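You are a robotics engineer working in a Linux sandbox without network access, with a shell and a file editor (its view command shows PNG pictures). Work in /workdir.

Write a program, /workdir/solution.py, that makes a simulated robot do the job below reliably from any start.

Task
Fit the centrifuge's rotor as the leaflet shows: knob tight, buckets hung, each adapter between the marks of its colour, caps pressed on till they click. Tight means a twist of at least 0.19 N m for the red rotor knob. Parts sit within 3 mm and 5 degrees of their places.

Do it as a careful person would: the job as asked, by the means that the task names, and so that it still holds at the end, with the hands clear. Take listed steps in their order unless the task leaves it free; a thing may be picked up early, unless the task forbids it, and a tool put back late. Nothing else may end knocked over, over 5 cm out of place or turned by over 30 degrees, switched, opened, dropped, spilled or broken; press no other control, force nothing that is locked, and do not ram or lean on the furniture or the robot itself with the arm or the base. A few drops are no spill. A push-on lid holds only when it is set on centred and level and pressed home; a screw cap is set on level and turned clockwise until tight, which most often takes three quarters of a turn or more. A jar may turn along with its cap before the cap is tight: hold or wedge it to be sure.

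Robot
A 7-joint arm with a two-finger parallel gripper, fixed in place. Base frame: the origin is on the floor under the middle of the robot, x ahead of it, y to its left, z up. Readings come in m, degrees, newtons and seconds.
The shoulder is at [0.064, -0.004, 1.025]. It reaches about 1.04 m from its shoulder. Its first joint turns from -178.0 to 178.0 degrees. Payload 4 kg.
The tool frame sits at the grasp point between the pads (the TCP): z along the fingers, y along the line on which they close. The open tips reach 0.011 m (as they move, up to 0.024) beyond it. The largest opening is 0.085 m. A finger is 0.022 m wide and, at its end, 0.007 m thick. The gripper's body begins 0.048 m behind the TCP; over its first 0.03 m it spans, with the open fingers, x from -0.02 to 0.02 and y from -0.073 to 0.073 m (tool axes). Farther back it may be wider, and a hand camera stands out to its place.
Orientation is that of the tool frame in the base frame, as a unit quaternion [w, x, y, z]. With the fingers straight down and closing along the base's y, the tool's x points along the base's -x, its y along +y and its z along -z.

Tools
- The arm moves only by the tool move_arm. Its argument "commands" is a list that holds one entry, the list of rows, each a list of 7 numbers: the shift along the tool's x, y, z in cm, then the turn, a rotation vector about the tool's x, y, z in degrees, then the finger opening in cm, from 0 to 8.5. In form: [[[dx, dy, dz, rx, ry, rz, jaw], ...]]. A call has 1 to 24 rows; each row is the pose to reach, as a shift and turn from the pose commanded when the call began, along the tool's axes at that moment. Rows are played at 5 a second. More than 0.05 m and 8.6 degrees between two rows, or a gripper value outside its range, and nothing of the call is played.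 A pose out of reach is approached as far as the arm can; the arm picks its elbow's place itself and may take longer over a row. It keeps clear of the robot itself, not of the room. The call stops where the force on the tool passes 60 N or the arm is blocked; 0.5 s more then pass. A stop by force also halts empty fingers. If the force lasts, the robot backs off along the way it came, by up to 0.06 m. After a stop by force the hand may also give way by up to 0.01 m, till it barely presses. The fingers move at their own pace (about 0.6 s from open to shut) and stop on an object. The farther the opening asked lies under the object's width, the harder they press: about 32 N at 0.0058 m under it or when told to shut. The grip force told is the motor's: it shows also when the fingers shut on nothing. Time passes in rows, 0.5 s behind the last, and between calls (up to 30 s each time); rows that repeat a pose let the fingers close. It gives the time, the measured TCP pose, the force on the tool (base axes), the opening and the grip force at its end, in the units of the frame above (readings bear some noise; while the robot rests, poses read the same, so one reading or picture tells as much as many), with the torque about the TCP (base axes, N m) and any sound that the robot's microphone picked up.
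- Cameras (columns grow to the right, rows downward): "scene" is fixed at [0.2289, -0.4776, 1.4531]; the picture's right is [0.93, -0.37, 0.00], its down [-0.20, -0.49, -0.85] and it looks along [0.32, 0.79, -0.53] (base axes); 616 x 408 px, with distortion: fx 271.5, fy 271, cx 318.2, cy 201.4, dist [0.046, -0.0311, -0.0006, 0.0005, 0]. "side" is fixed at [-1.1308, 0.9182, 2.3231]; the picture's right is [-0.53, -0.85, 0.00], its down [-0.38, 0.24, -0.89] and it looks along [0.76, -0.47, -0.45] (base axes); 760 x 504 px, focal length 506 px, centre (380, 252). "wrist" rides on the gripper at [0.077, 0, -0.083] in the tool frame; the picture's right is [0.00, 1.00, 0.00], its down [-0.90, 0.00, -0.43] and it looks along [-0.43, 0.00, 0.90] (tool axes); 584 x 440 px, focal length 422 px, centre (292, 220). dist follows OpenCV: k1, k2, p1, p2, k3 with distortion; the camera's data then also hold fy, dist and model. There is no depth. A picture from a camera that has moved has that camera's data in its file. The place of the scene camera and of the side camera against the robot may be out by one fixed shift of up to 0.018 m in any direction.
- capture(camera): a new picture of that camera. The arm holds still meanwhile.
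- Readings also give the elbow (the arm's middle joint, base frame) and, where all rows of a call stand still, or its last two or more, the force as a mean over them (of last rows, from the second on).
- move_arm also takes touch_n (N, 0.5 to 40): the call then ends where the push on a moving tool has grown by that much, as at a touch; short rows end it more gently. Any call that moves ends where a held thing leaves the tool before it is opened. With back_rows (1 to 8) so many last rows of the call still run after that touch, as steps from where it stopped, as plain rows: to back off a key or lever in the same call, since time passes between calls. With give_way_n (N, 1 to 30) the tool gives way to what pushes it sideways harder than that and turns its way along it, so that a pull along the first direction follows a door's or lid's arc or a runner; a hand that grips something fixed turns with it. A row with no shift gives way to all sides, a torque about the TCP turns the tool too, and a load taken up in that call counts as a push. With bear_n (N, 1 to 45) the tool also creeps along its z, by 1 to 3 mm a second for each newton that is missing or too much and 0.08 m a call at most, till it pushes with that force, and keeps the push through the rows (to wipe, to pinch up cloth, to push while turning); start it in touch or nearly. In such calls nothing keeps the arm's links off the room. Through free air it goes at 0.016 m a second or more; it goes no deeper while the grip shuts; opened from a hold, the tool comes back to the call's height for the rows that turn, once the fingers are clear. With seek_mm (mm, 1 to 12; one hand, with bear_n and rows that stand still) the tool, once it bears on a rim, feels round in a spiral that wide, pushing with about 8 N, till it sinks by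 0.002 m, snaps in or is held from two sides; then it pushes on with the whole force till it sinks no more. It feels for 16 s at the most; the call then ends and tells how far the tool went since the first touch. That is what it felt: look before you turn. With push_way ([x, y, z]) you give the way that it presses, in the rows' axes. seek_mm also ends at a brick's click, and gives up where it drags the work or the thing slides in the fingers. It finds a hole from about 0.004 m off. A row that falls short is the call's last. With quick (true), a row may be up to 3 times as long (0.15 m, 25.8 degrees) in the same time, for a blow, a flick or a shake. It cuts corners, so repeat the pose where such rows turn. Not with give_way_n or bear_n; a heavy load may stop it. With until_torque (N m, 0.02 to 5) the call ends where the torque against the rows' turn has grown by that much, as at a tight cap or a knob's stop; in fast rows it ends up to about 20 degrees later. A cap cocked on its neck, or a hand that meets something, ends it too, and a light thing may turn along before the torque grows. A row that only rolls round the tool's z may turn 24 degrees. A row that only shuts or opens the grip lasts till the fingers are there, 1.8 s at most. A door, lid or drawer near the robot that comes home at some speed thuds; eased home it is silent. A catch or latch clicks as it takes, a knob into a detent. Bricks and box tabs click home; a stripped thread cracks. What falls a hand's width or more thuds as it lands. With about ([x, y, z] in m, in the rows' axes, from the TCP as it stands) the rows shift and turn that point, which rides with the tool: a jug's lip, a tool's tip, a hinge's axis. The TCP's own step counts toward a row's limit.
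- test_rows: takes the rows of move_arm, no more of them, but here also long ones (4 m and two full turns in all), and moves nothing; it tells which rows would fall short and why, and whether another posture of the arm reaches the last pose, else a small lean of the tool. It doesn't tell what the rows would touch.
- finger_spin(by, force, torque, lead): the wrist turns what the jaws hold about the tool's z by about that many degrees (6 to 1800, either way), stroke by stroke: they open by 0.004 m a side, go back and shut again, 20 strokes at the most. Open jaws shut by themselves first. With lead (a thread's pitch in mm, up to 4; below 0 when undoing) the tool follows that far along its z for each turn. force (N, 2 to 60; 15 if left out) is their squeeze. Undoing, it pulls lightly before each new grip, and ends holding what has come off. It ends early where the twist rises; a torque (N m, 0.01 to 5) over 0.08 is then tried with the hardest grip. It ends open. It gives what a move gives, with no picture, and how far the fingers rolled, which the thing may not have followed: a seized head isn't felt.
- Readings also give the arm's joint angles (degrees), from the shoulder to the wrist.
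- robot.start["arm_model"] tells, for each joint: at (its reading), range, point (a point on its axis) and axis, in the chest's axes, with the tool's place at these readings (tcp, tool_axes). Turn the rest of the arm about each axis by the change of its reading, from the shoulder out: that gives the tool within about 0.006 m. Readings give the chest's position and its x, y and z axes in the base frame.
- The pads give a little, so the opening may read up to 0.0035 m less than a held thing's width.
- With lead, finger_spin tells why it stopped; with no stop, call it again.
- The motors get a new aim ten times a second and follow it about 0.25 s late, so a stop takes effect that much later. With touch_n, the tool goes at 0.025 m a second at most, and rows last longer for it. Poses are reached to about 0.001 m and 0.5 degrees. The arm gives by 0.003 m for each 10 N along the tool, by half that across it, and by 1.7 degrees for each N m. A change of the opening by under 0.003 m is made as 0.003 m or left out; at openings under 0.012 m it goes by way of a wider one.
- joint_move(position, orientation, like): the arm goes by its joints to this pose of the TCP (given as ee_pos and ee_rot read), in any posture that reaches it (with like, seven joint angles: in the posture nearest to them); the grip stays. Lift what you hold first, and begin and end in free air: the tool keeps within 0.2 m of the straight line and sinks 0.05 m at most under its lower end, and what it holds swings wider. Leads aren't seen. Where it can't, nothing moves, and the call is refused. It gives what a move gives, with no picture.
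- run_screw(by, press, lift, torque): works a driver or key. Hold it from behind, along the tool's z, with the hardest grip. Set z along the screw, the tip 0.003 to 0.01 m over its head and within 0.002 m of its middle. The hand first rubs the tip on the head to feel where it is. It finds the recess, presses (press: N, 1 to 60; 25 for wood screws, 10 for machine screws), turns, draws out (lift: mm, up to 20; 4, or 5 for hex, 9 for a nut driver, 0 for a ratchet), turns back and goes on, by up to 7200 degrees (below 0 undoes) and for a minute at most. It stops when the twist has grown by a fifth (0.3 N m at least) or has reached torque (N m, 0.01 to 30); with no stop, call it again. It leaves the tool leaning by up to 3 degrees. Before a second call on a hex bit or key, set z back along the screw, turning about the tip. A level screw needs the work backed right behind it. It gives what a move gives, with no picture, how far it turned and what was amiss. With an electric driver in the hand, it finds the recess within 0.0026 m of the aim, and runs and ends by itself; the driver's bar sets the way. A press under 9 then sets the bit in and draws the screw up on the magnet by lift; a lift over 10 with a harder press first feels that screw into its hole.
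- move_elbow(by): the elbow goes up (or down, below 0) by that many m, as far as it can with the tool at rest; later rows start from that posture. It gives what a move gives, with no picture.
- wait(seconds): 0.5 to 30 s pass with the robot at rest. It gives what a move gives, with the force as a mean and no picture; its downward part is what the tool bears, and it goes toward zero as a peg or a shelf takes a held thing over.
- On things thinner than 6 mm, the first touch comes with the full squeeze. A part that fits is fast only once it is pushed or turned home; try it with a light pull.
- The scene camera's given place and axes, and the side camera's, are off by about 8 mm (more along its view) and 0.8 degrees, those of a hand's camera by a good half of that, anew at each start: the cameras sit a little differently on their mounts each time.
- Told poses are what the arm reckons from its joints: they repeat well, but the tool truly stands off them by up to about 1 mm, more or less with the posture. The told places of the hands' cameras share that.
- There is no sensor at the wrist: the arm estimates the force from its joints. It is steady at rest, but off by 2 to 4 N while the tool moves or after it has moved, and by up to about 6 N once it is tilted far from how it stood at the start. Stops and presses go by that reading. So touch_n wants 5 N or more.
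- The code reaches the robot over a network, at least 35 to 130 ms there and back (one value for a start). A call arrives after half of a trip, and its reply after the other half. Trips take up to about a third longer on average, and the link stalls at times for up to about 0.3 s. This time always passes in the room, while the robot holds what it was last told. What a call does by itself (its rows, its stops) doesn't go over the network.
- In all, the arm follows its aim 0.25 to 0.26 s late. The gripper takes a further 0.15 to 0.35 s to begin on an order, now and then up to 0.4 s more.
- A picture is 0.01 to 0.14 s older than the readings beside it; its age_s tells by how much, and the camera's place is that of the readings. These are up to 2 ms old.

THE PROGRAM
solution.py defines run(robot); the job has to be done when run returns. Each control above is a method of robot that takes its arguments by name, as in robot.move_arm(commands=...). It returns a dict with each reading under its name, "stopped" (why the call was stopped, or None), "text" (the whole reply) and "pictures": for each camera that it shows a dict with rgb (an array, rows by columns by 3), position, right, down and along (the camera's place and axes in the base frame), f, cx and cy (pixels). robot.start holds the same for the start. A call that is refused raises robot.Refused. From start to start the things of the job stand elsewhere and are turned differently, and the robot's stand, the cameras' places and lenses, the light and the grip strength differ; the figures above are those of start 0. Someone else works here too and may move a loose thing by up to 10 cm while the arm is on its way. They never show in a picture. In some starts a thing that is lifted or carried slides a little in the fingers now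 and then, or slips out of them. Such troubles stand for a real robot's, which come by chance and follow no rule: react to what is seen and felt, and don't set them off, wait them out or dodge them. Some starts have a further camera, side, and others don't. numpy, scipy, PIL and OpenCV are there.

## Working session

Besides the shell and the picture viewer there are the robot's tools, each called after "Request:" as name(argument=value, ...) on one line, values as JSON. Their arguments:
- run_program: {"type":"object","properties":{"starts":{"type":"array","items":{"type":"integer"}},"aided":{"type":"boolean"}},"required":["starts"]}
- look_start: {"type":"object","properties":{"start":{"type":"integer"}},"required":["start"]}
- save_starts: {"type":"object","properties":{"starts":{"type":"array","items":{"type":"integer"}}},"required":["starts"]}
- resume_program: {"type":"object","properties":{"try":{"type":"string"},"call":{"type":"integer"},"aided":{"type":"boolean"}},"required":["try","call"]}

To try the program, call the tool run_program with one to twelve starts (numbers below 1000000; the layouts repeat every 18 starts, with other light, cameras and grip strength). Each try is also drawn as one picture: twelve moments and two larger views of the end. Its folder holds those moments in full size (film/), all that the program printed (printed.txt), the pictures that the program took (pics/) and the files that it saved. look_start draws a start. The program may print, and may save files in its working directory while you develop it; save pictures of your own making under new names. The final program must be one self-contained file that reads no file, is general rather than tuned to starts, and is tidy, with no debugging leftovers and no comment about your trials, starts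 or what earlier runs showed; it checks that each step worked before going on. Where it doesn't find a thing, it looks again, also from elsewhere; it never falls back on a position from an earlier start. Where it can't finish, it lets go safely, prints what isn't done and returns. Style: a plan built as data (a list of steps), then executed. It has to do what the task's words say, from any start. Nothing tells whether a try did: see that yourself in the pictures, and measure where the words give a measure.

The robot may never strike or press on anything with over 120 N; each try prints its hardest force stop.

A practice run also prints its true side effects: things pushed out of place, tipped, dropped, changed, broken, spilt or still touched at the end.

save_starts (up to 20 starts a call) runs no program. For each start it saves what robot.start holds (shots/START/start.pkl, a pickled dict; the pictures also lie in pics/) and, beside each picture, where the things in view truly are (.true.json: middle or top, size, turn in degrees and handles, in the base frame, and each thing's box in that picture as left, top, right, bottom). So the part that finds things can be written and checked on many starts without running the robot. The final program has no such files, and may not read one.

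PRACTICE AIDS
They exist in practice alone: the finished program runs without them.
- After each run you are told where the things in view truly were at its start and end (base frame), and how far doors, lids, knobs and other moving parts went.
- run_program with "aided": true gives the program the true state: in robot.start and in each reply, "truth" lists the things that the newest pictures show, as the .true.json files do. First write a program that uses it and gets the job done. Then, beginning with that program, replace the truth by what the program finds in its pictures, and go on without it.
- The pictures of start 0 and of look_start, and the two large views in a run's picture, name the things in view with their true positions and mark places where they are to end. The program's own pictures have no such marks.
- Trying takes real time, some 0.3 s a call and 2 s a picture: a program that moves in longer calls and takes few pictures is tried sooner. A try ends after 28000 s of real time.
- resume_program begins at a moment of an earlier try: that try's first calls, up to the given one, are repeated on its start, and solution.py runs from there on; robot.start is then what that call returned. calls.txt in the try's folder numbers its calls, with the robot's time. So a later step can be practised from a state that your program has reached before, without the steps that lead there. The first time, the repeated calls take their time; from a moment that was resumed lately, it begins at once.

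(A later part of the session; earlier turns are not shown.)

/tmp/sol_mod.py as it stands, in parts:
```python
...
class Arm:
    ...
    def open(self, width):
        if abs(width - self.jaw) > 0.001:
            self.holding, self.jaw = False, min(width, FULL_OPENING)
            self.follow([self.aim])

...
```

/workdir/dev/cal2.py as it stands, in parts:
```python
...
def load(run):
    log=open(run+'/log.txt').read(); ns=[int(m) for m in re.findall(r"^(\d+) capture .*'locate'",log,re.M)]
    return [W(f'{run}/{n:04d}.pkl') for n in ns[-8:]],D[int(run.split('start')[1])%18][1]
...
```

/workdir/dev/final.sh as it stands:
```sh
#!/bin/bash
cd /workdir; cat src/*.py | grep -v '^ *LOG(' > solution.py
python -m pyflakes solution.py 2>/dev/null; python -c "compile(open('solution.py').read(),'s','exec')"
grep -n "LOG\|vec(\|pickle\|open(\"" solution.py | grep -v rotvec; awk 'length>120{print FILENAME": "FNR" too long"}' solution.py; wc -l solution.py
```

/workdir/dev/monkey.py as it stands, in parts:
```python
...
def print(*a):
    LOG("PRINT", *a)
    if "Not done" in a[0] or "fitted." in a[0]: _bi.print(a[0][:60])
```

```bash
cd /workdir && ls runs/035_start122 runs/035_start122/film; ls runs/035_start122/pics | wc -l; ls runs/035_start122/pics | tail -5; tail -150 runs/035_start122/calls.txt | head -110 | cut -c1-200 | awk '{printf "%s | ", $0} END{print ""}' | cut -c1-5000
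```

```text
runs/035_start122:
calls.txt
film
film.png
pics
printed.txt
solution.py

runs/035_start122/film:
00_0s.png
01_31s.png
02_61s.png
03_96s.png
04_126s.png
05_201s.png
06_341s.png
07_430s.png
08_535s.png
09_703s.png
10_871s.png
11_1064s.png
344
550_wrist.png
588_wrist.json
588_wrist.png
590_wrist.json
590_wrist.png
397 838.4 s move_arm | 398 839.4 s move_arm | 399 843.4 s joint_move | 400 844.6 s move_arm | 401 844.7 s capture | 402 846.5 s joint_move | 403 846.6 s capture | 404 856.9 s joint_move | 405 858.5 s move_arm | 406 858.6 s capture | 407 861.1 s move_arm | 408 861.2 s capture | 409 864.5 s move_arm | 410 864.6 s capture | 411 865.7 s move_arm | 412 866.5 s move_arm | 413 869.0 s move_arm | 414 870.8 s move_arm | 415 873.8 s move_arm | 416 876.2 s joint_move | 417 877.9 s move_arm | 418 878.1 s capture | 419 881.0 s joint_move | 420 882.2 s move_arm | 421 882.4 s capture | 422 884.5 s move_arm | 423 884.6 s capture | 424 887.3 s move_arm | 425 887.5 s capture | 426 889.2 s move_arm | 427 890.0 s move_arm | 428 890.9 s move_arm | 429 893.1 s move_arm | 430 893.2 s capture | 431 901.5 s joint_move | 432 908.2 s joint_move | 433 909.5 s joint_move | 434 909.7 s capture | 435 910.8 s move_arm | 436 910.9 s capture | 437 913.0 s move_arm | 438 914.2 s move_arm | 439 914.4 s capture | 440 915.3 s move_arm | 441 916.5 s move_arm | 442 916.6 s capture | 443 917.6 s move_arm | 444 919.5 s move_arm | 445 920.6 s move_arm | 446 920.8 s capture | 447 921.7 s move_arm | 448 922.7 s move_arm | 449 922.9 s capture | 450 923.8 s move_arm | 451 925.8 s move_arm | 452 927.0 s move_arm | 453 927.1 s capture | 454 928.0 s move_arm | 455 929.0 s move_arm | 456 929.1 s capture | 457 930.0 s move_arm | 458 931.9 s move_arm | 459 933.1 s move_arm | 460 933.2 s capture | 461 934.1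 s move_arm | 462 935.0 s move_arm | 463 935.1 s capture | 464 937.1 s move_arm | 465 938.3 s move_arm | 466 938.5 s capture | 467 939.4 s move_arm | 468 940.4 s move_arm | 469 942.7 s joint_move | 470 948.0 s joint_move | 471 953.3 s joint_move | 472 953.4 s capture | 473 956.3 s move_arm | 474 956.5 s capture | 475 958.1 s move_arm | 476 958.3 s capture | 477 959.5 s move_arm | 478 960.6 s move_arm | 479 964.7 s joint_move | 480 966.2 s move_arm | 481 966.3 s capture | 482 970.4 s joint_move | 483 971.5 s move_arm | 484 971.6 s capture | 485 973.5 s move_arm | 486 973.6 s capture | 487 976.1 s move_arm | 488 976.3 s capture | 489 978.0 s move_arm | 490 978.9 s move_arm | 491 979.7 s move_arm | 492 981.9 s move_arm | 493 982.0 s capture | 494 986.0 s joint_move | 495 986.2 s capture | 496 987.3 s move_arm | 497 987.5 s capture | 498 989.6 s move_arm | 499 989.8 s capture | 500 991.1 s move_arm | 501 992.3 s move_arm | 502 995.9 s joint_move | 503 997.2 s move_arm | 504 997.3 s capture | 505 999.2 s joint_move | 506 999.4 s capture | 
```

```bash
cd /workdir && python - <<'E'
from PIL import Image, ImageDraw
import glob
fs=sorted(glob.glob('runs/035_start*/film.png'))
S=Image.new('RGB',(4*430,3*330),'white')
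for i,f in enumerate(fs):
    im=Image.open(f).crop((694,600,1226,1000)).resize((426,320))
    ImageDraw.Draw(im).text((4,305),f.split('/')[1],fill='red')
    S.paste(im,(i%4*430,i//4*330))
S.save('v/ends035.png')
E
```

```text
(no output)
```

View /workdir/v/ends035.png

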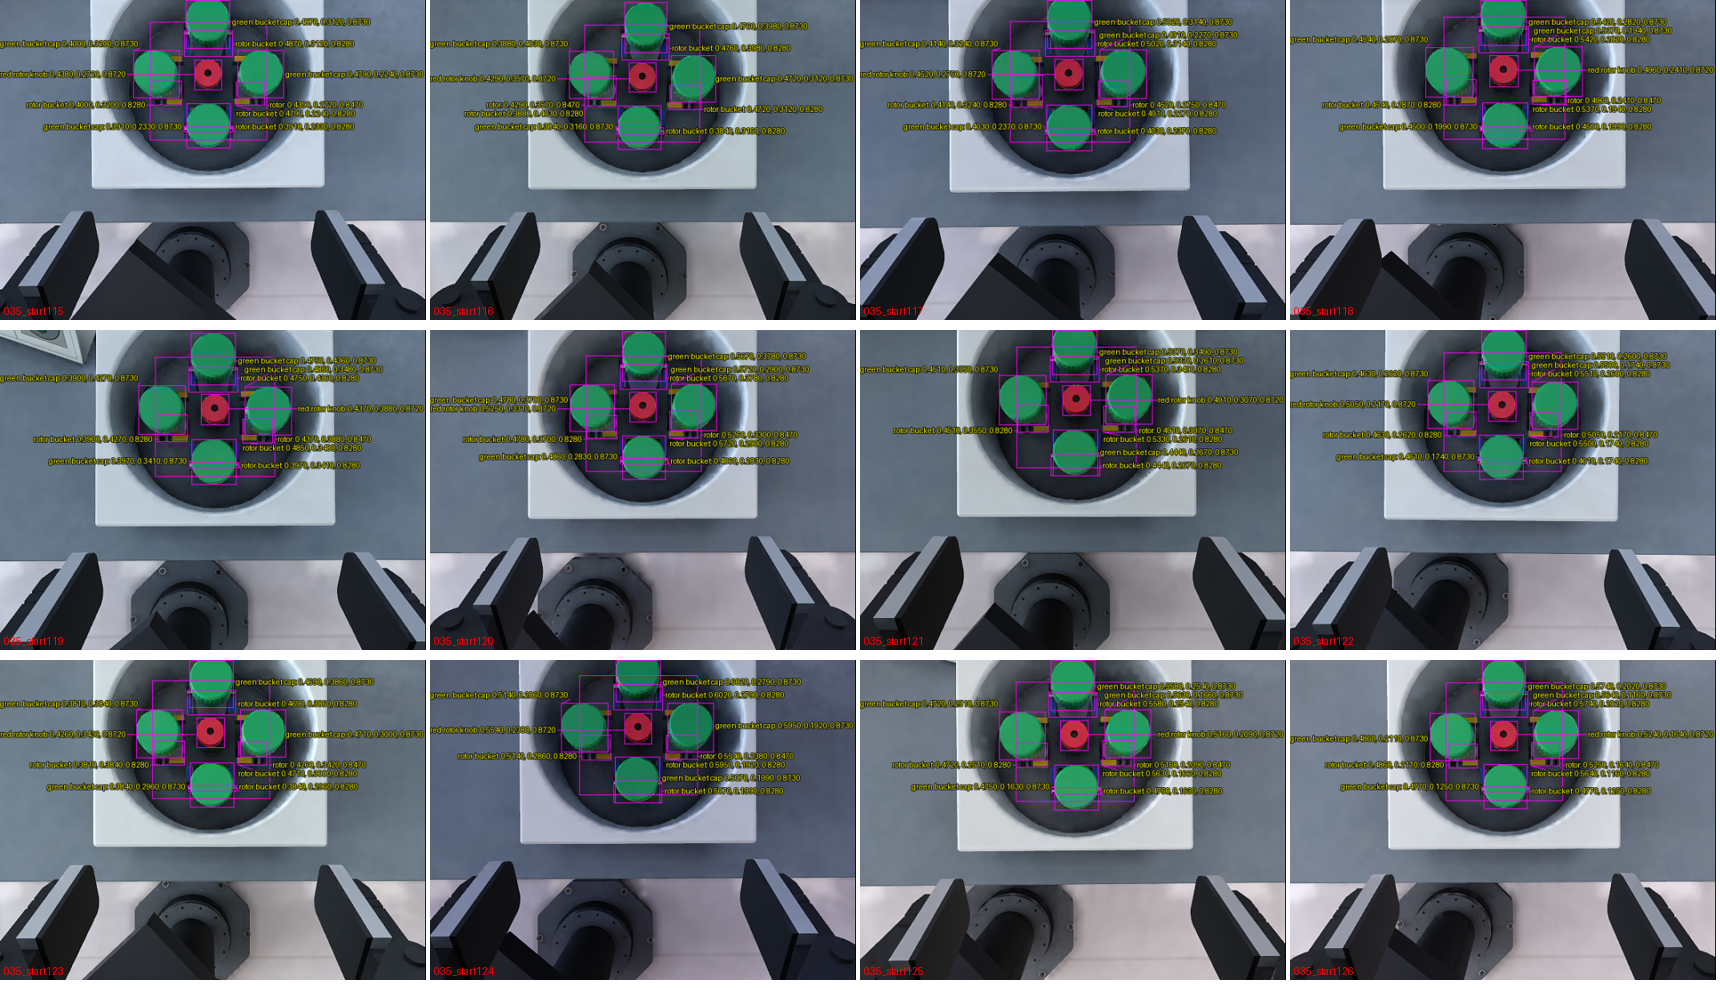

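```bash
cd /workdir && cat > dev/adapters.py <<'E'
"""adapters.py RUNPREFIX : for each try, the picture over the rotor that shows most blue+yellow and no green in the bowl"""
import sys,glob,json,cv2,numpy as np
from PIL import Image, ImageDraw
ds=sorted(glob.glob('/workdir/runs/%s*'%sys.argv[1]))
S=Image.new('RGB',(4*400,((len(ds)+3)//4)*302),'white')
for i,d in enumerate(ds):
    fs=sorted(glob.glob(d+'/pics/*_wrist.png'))
    js=[json.load(open(f[:-4]+'.json')) for f in fs]
    last=np.array(js[-1]['position'])
    c=[f for f,j in zip(fs,js) if np.linalg.norm(np.array(j['position'])-last)<0.01]
    best=None
    for f in c:
        h,s,v=cv2.split(cv2.cvtColor(cv2.imread(f)[60:380,120:470],cv2.COLOR_BGR2HSV))
        if ((abs(h.astype(int)-73)<10)&(s>100)&(v>40)).sum()>1500: break
        best=f
    im=Image.open(best).convert('RGB').resize((398,300)); ImageDraw.Draw(im).text((4,4),best.split('/runs/')[1],fill='red')
    S.paste(im,(i%4*400,i//4*302))
S.save('/workdir/v/a.png')
E
python dev/adapters.py 035; ls runs/035_start122/pics/*.png | tail -28 | tr '\n' ' '; cat runs/035_start122/pics/550_wrist.json
```

```text
runs/035_start122/pics/467_wrist.png runs/035_start122/pics/472_wrist.png runs/035_start122/pics/476_wrist.png runs/035_start122/pics/478_wrist.png runs/035_start122/pics/481_wrist.png runs/035_start122/pics/484_wrist.png runs/035_start122/pics/489_wrist.png runs/035_start122/pics/492_wrist.png runs/035_start122/pics/496_wrist.png runs/035_start122/pics/499_wrist.png runs/035_start122/pics/503_wrist.png runs/035_start122/pics/506_wrist.png runs/035_start122/pics/509_wrist.png runs/035_start122/pics/515_wrist.png runs/035_start122/pics/517_wrist.png runs/035_start122/pics/519_wrist.png runs/035_start122/pics/525_wrist.png runs/035_start122/pics/528_wrist.png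 runs/035_start122/pics/530_wrist.png runs/035_start122/pics/532_wrist.png runs/035_start122/pics/537_wrist.png runs/035_start122/pics/539_wrist.png runs/035_start122/pics/541_wrist.png runs/035_start122/pics/543_wrist.png runs/035_start122/pics/548_wrist.png runs/035_start122/pics/550_wrist.png runs/035_start122/pics/588_wrist.png runs/035_start122/pics/590_wrist.png {"position": [0.475, 0.2485, 1.0803], "right": [0.6931, -0.7209, 0.0011], "down": [-0.7209, -0.6931, -0.0029], "along": [0.0029, 0.0012, -1.0], "f": 422.2, "cx": 292.0, "cy": 220.0, "age_s": 0.03}
```

View /workdir/v/a.png

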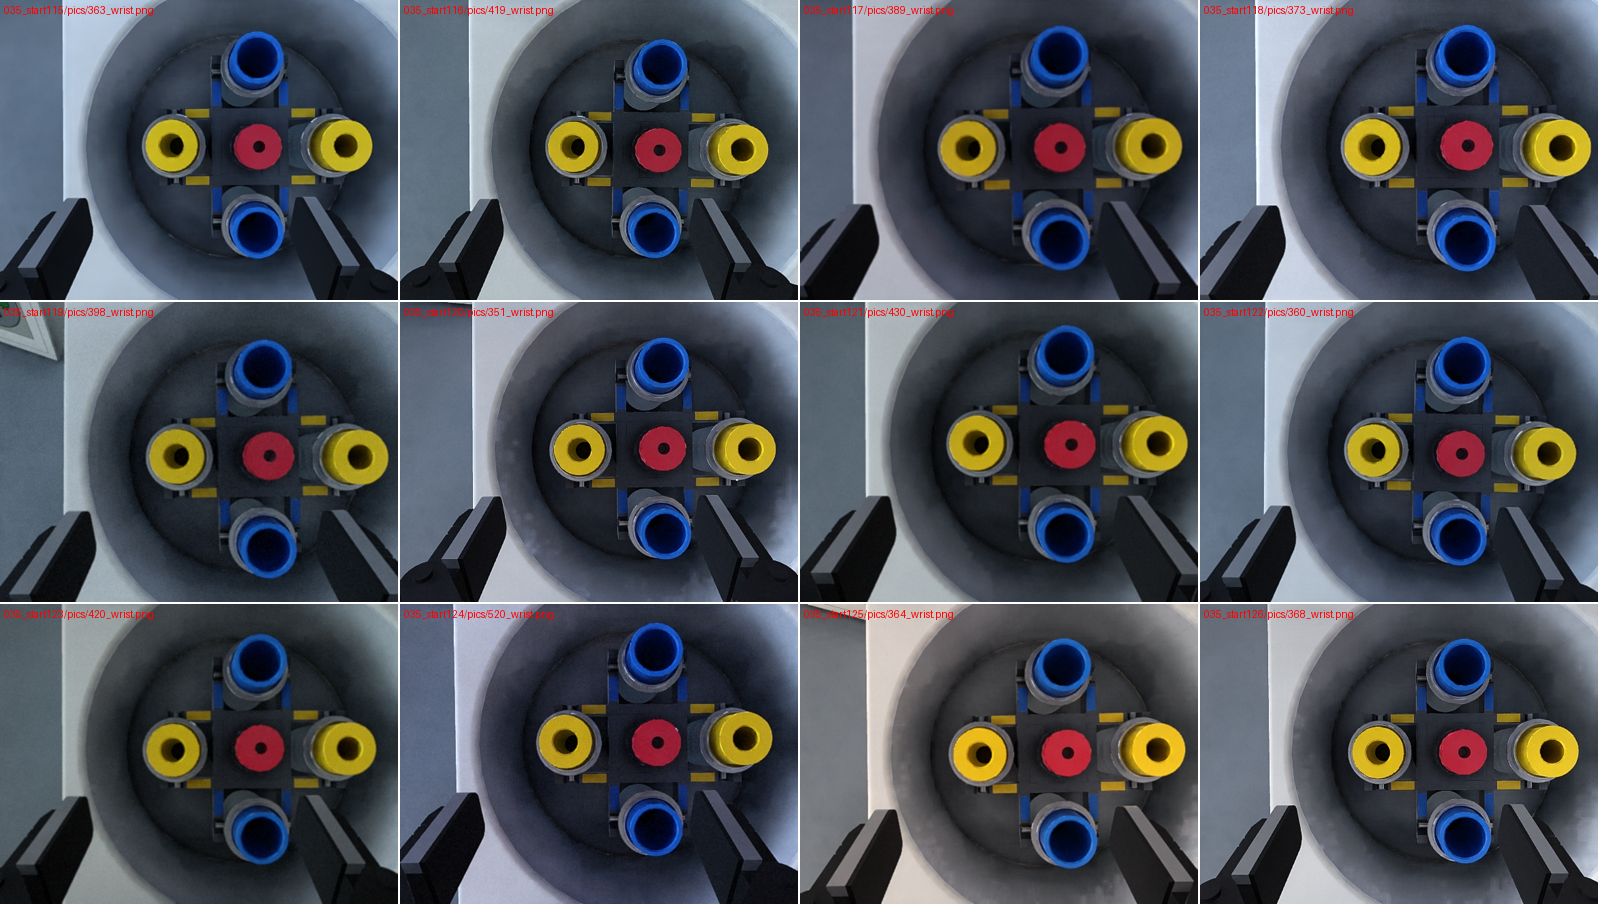

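```bash
cd /workdir && python - <<'E'
from PIL import Image, ImageDraw
import json
ns=[472,476,478,481,484,489,492,509,543]
S=Image.new('RGB',(3*584,3*440))
for i,n in enumerate(ns):
    f='runs/035_start122/pics/%d_wrist'%n
    im=Image.open(f+'.png').convert('RGB'); ImageDraw.Draw(im).text((4,4),str(n),fill='red'); S.paste(im,(i%3*584,i//3*440))
    j=json.load(open(f+'.json')); print(n,j['position'],j['along'])
S.save('v/a.png')
E
```

```text
472 [0.7631, 0.1385, 1.0489] [0.0368, 0.0856, -0.9956]
476 [0.4598, 0.1563, 1.0485] [-0.0147, -0.0829, -0.9964]
478 [0.4602, 0.1566, 1.0206] [-0.0151, -0.0824, -0.9965]
481 [0.4593, 0.1562, 1.0006] [-0.0161, -0.0866, -0.9962]
484 [0.4611, 0.1575, 1.0204] [-0.0162, -0.0865, -0.9961]
489 [0.4601, 0.1572, 1.0011] [-0.0183, -0.0938, -0.9955]
492 [0.4601, 0.1558, 1.02] [-0.0109, -0.0774, -0.9969]
509 [0.4582, 0.1523, 1.0001] [-0.0075, -0.055, -0.9984]
543 [0.5363, 0.2005, 0.9692] [-0.4118, -0.1447, -0.8997]
```

View /workdir/v/a.png

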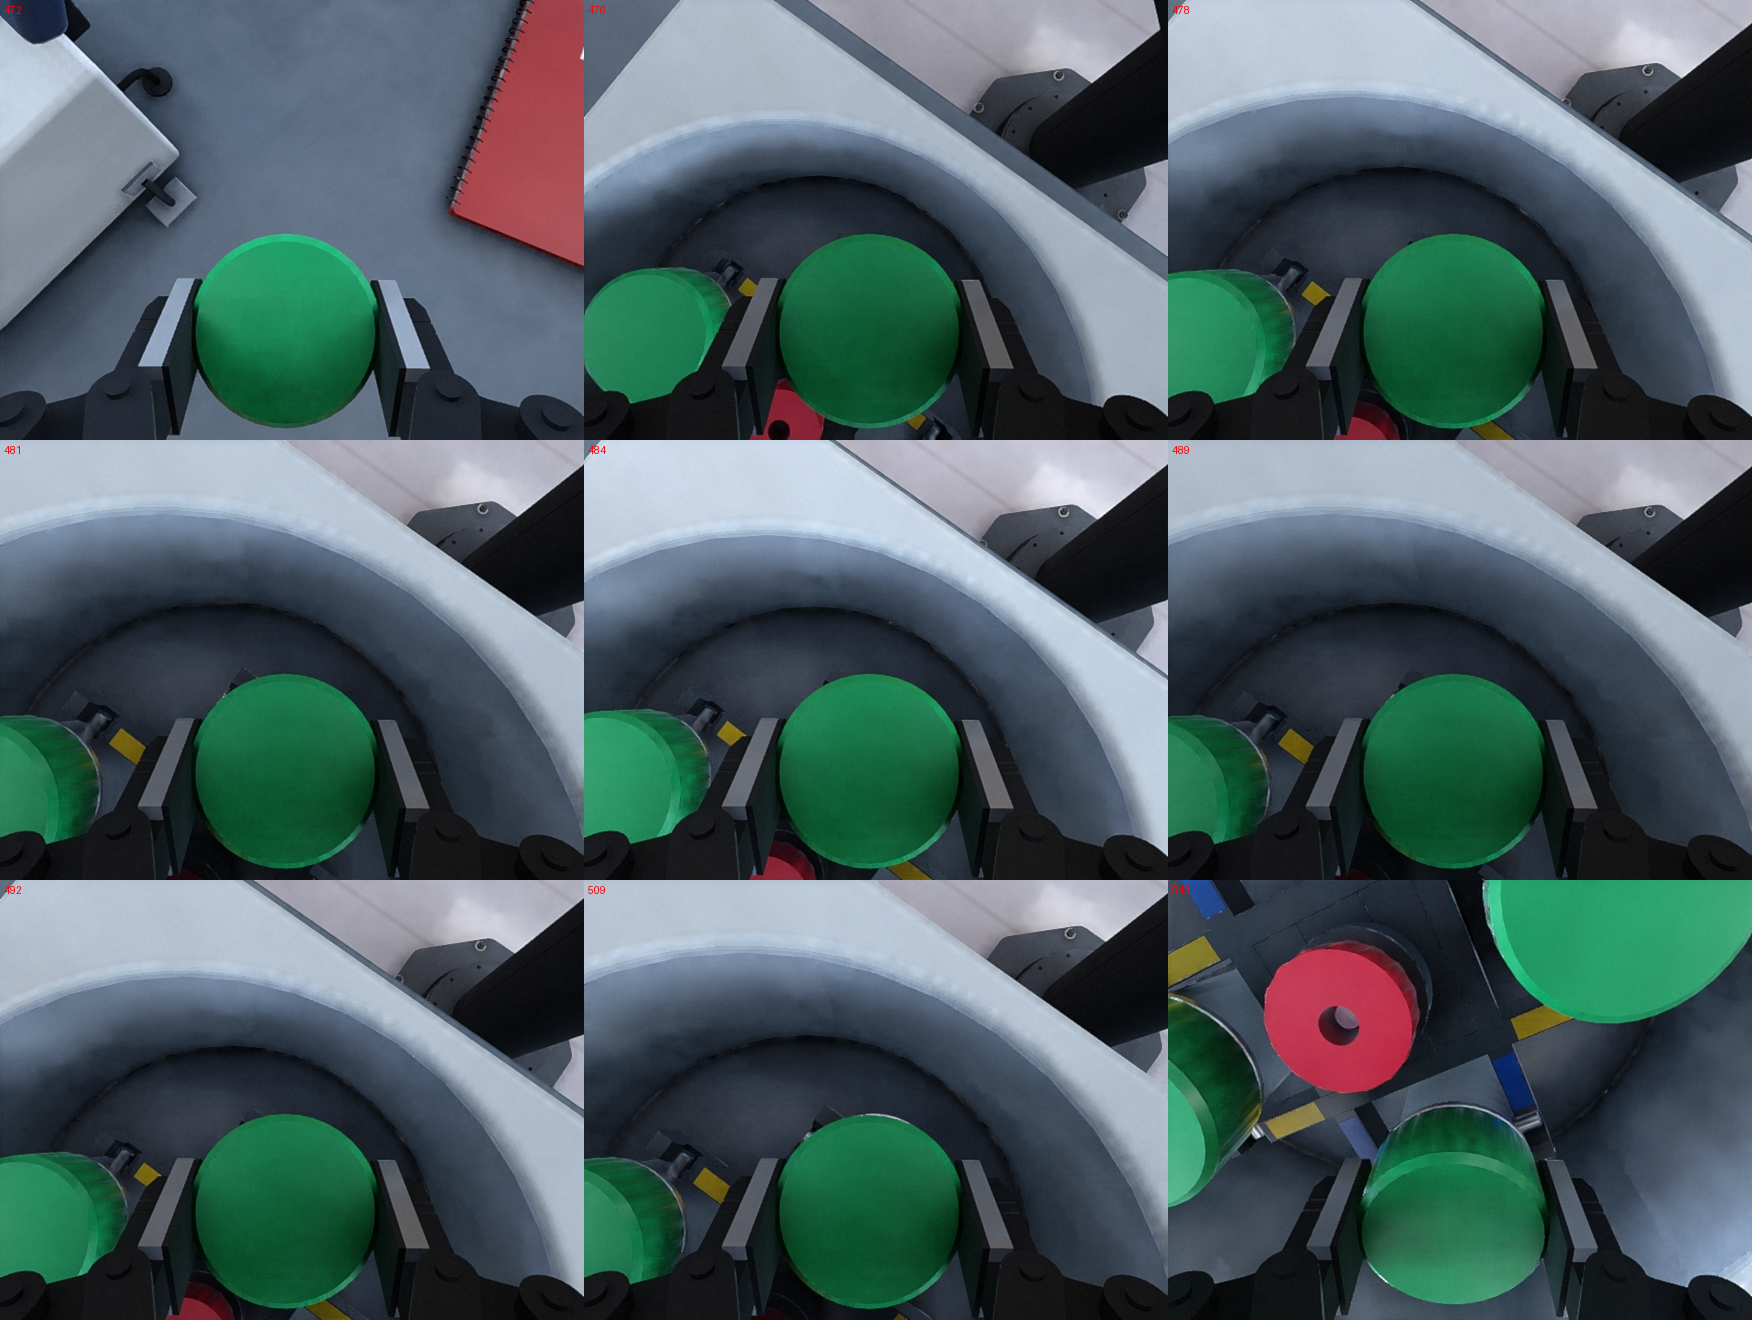

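```bash
cd /workdir && cat > dev/strip.py <<'E'
"""strip.py RUN from to [cols] : contact sheet of a try's pictures"""
import sys,glob
from PIL import Image, ImageDraw
fs=[f for f in sorted(glob.glob('/workdir/runs/%s/pics/*_wrist.png'%sys.argv[1])) if int(sys.argv[2])<=int(f.split('/')[-1].split('_')[0])<=int(sys.argv[3])]
c=int(sys.argv[4]) if len(sys.argv)>4 else 8; w=1752//c; h=w*440//584
S=Image.new('RGB',(c*w,-(-len(fs)//c)*h))
for i,f in enumerate(fs):
    im=Image.open(f).convert('RGB').resize((w,h)); ImageDraw.Draw(im).text((2,2),f.split('/')[-1][:3],fill='red'); S.paste(im,(i%c*w,i//c*h))
S.save('/workdir/v/a.png')
E
python dev/strip.py 035_start124 255 450
```

```text
(no output)
```

View /workdir/v/a.png

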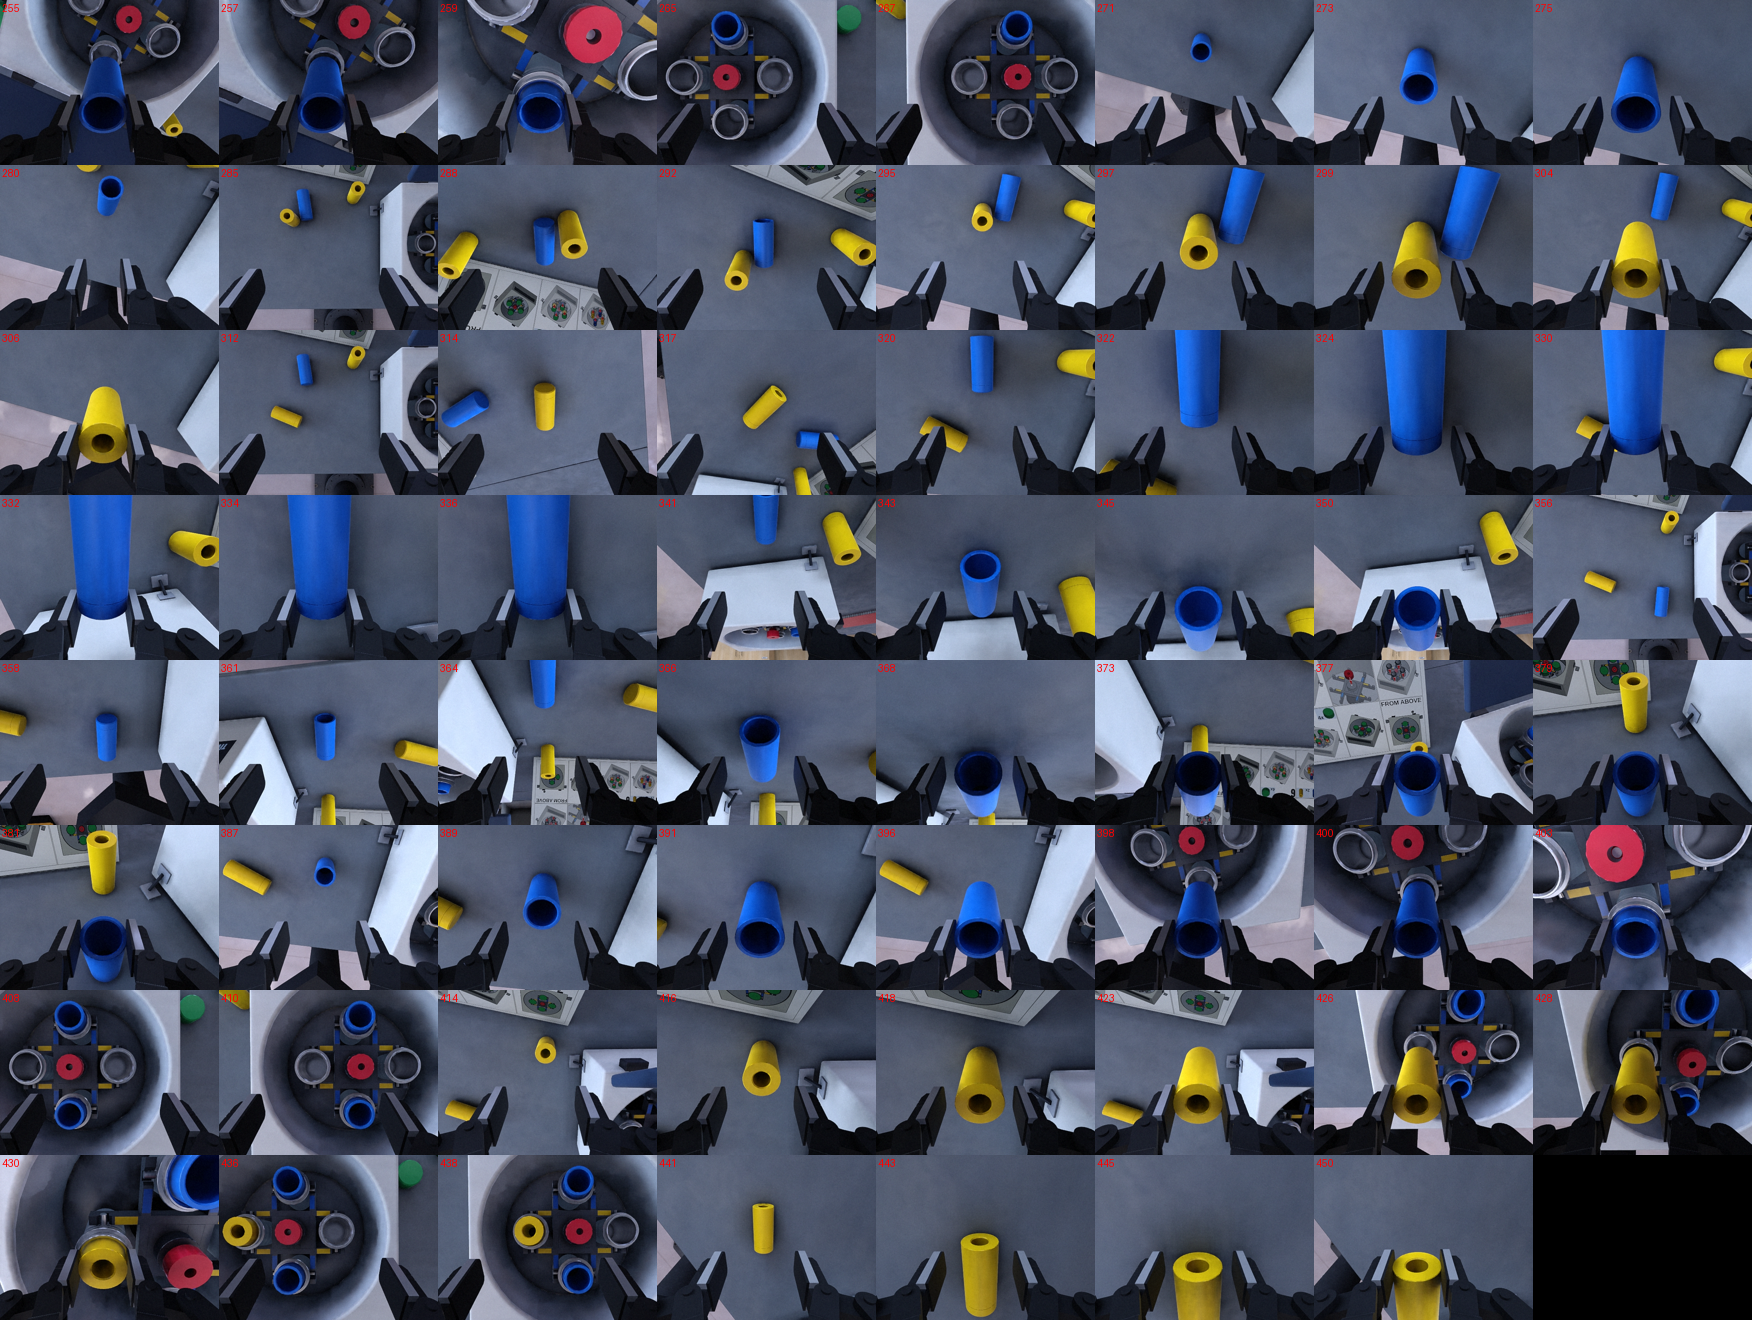

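```bash
cd /workdir && python dev/strip.py 035_start118 130 262 7
```

```text
(no output)
```

View /workdir/v/a.png

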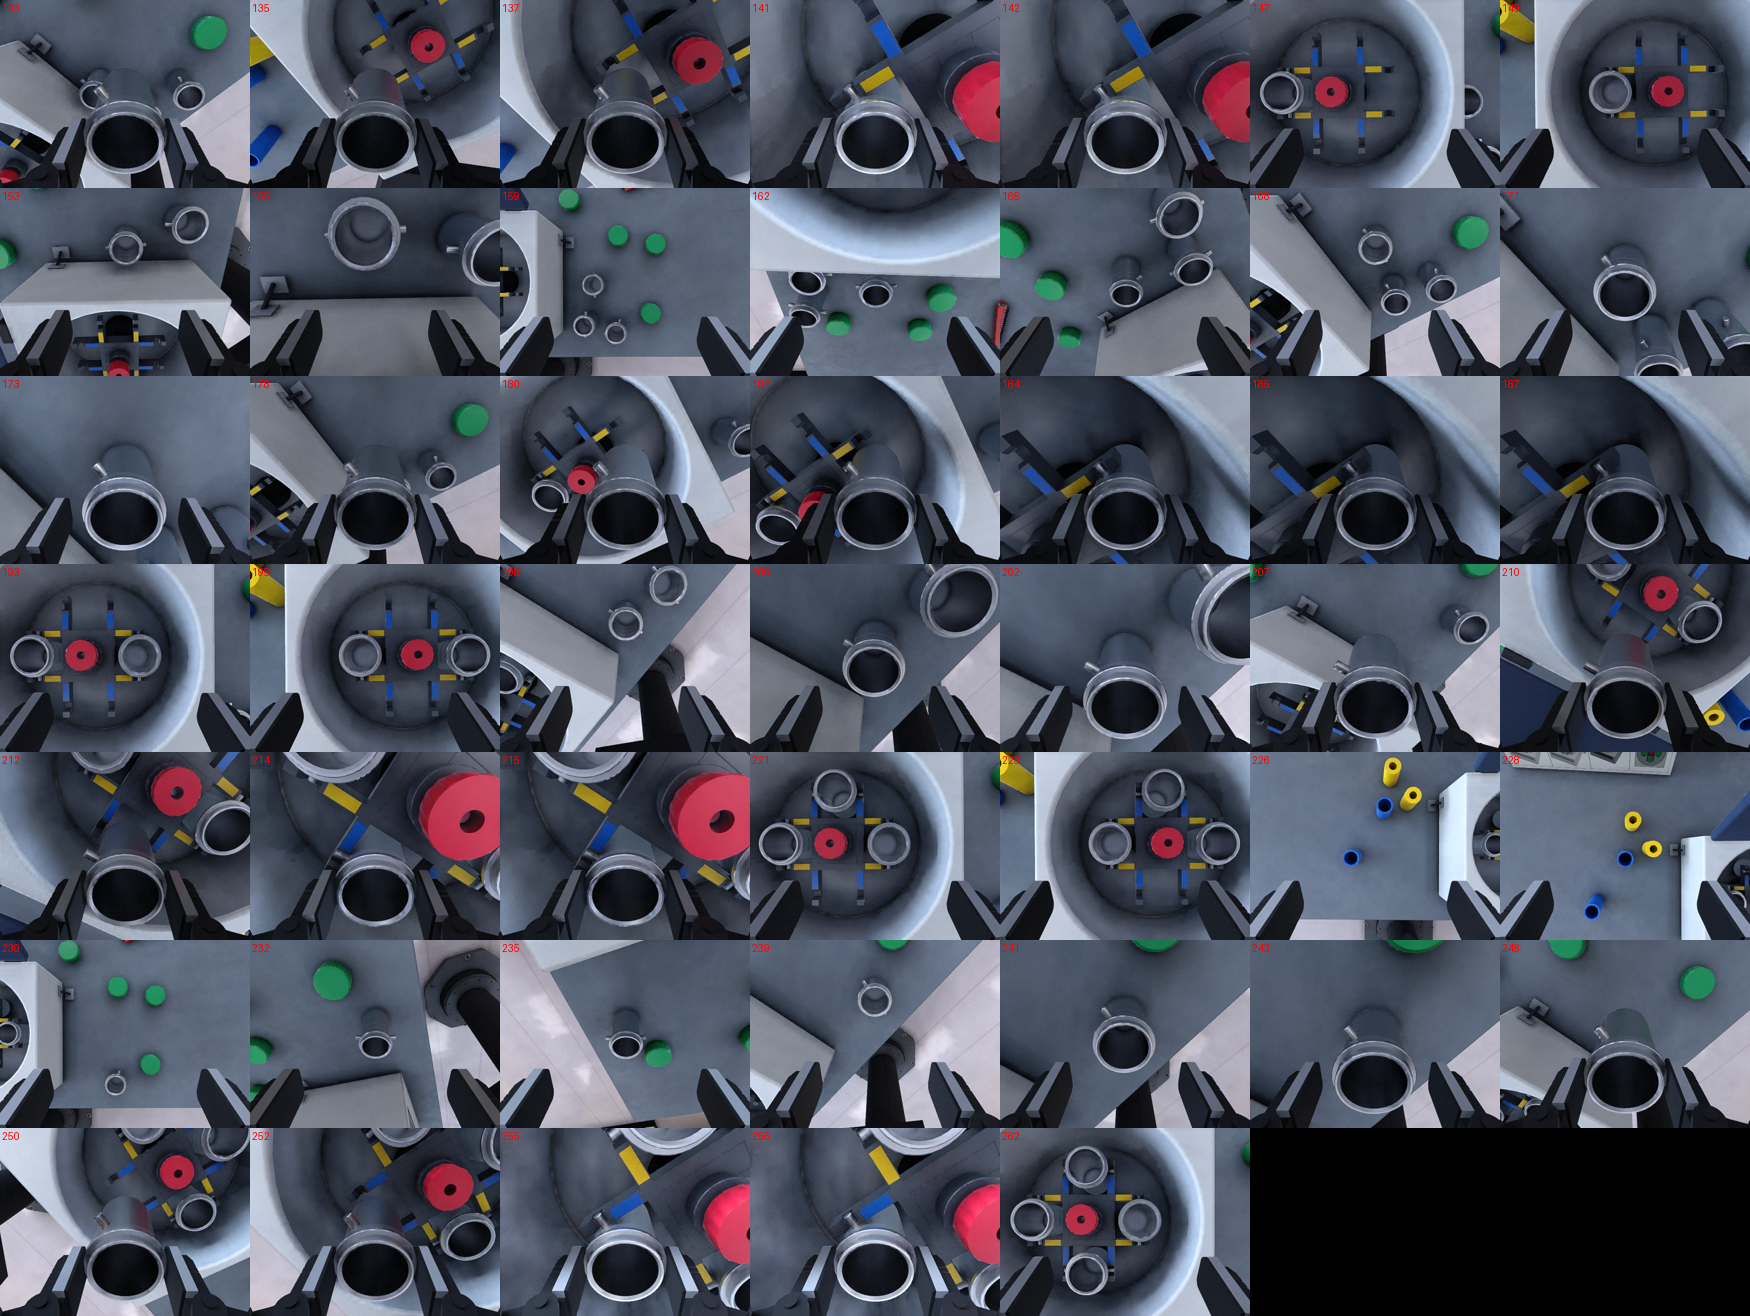

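```bash
cd /workdir && python - <<'E'
p='src/90_plan.py'
s=open(p).read()
open(p,'w').write(s.lstrip('\n'))
E
bash dev/final.sh; awk 'NF==0{b++; if(b>2) print "blank run at " NR; next}{b=0}' solution.py; diff solution.py runs/035_start115/solution.py; grep -n -i "trial\|start [0-9]\|earlier run\|debug\|truth\|TODO" solution.py; sed -n 1832,1845p solution.py; md5sum solution.py; cp -r src dev/src_v7
```

```text
1895 solution.py
1839a1840
> 
            self.lay_down()
        if self.scene and self.scene.lid != LID_OPEN:
            self.swing_lid(LID_OPEN)
        if self.scene and self.in_doubt and +self.scene.wanted:
            self.look_around()
        self.in_doubt = False


# ---------------------------------------------------------------- the plan

@dataclass(frozen=True)
class Step:
    title: str
    action: callable        # a method of Job; it gives true once the step is seen to be done
49bbb0d0a4e4de6bc0d1bdd617bf281a  solution.py
```

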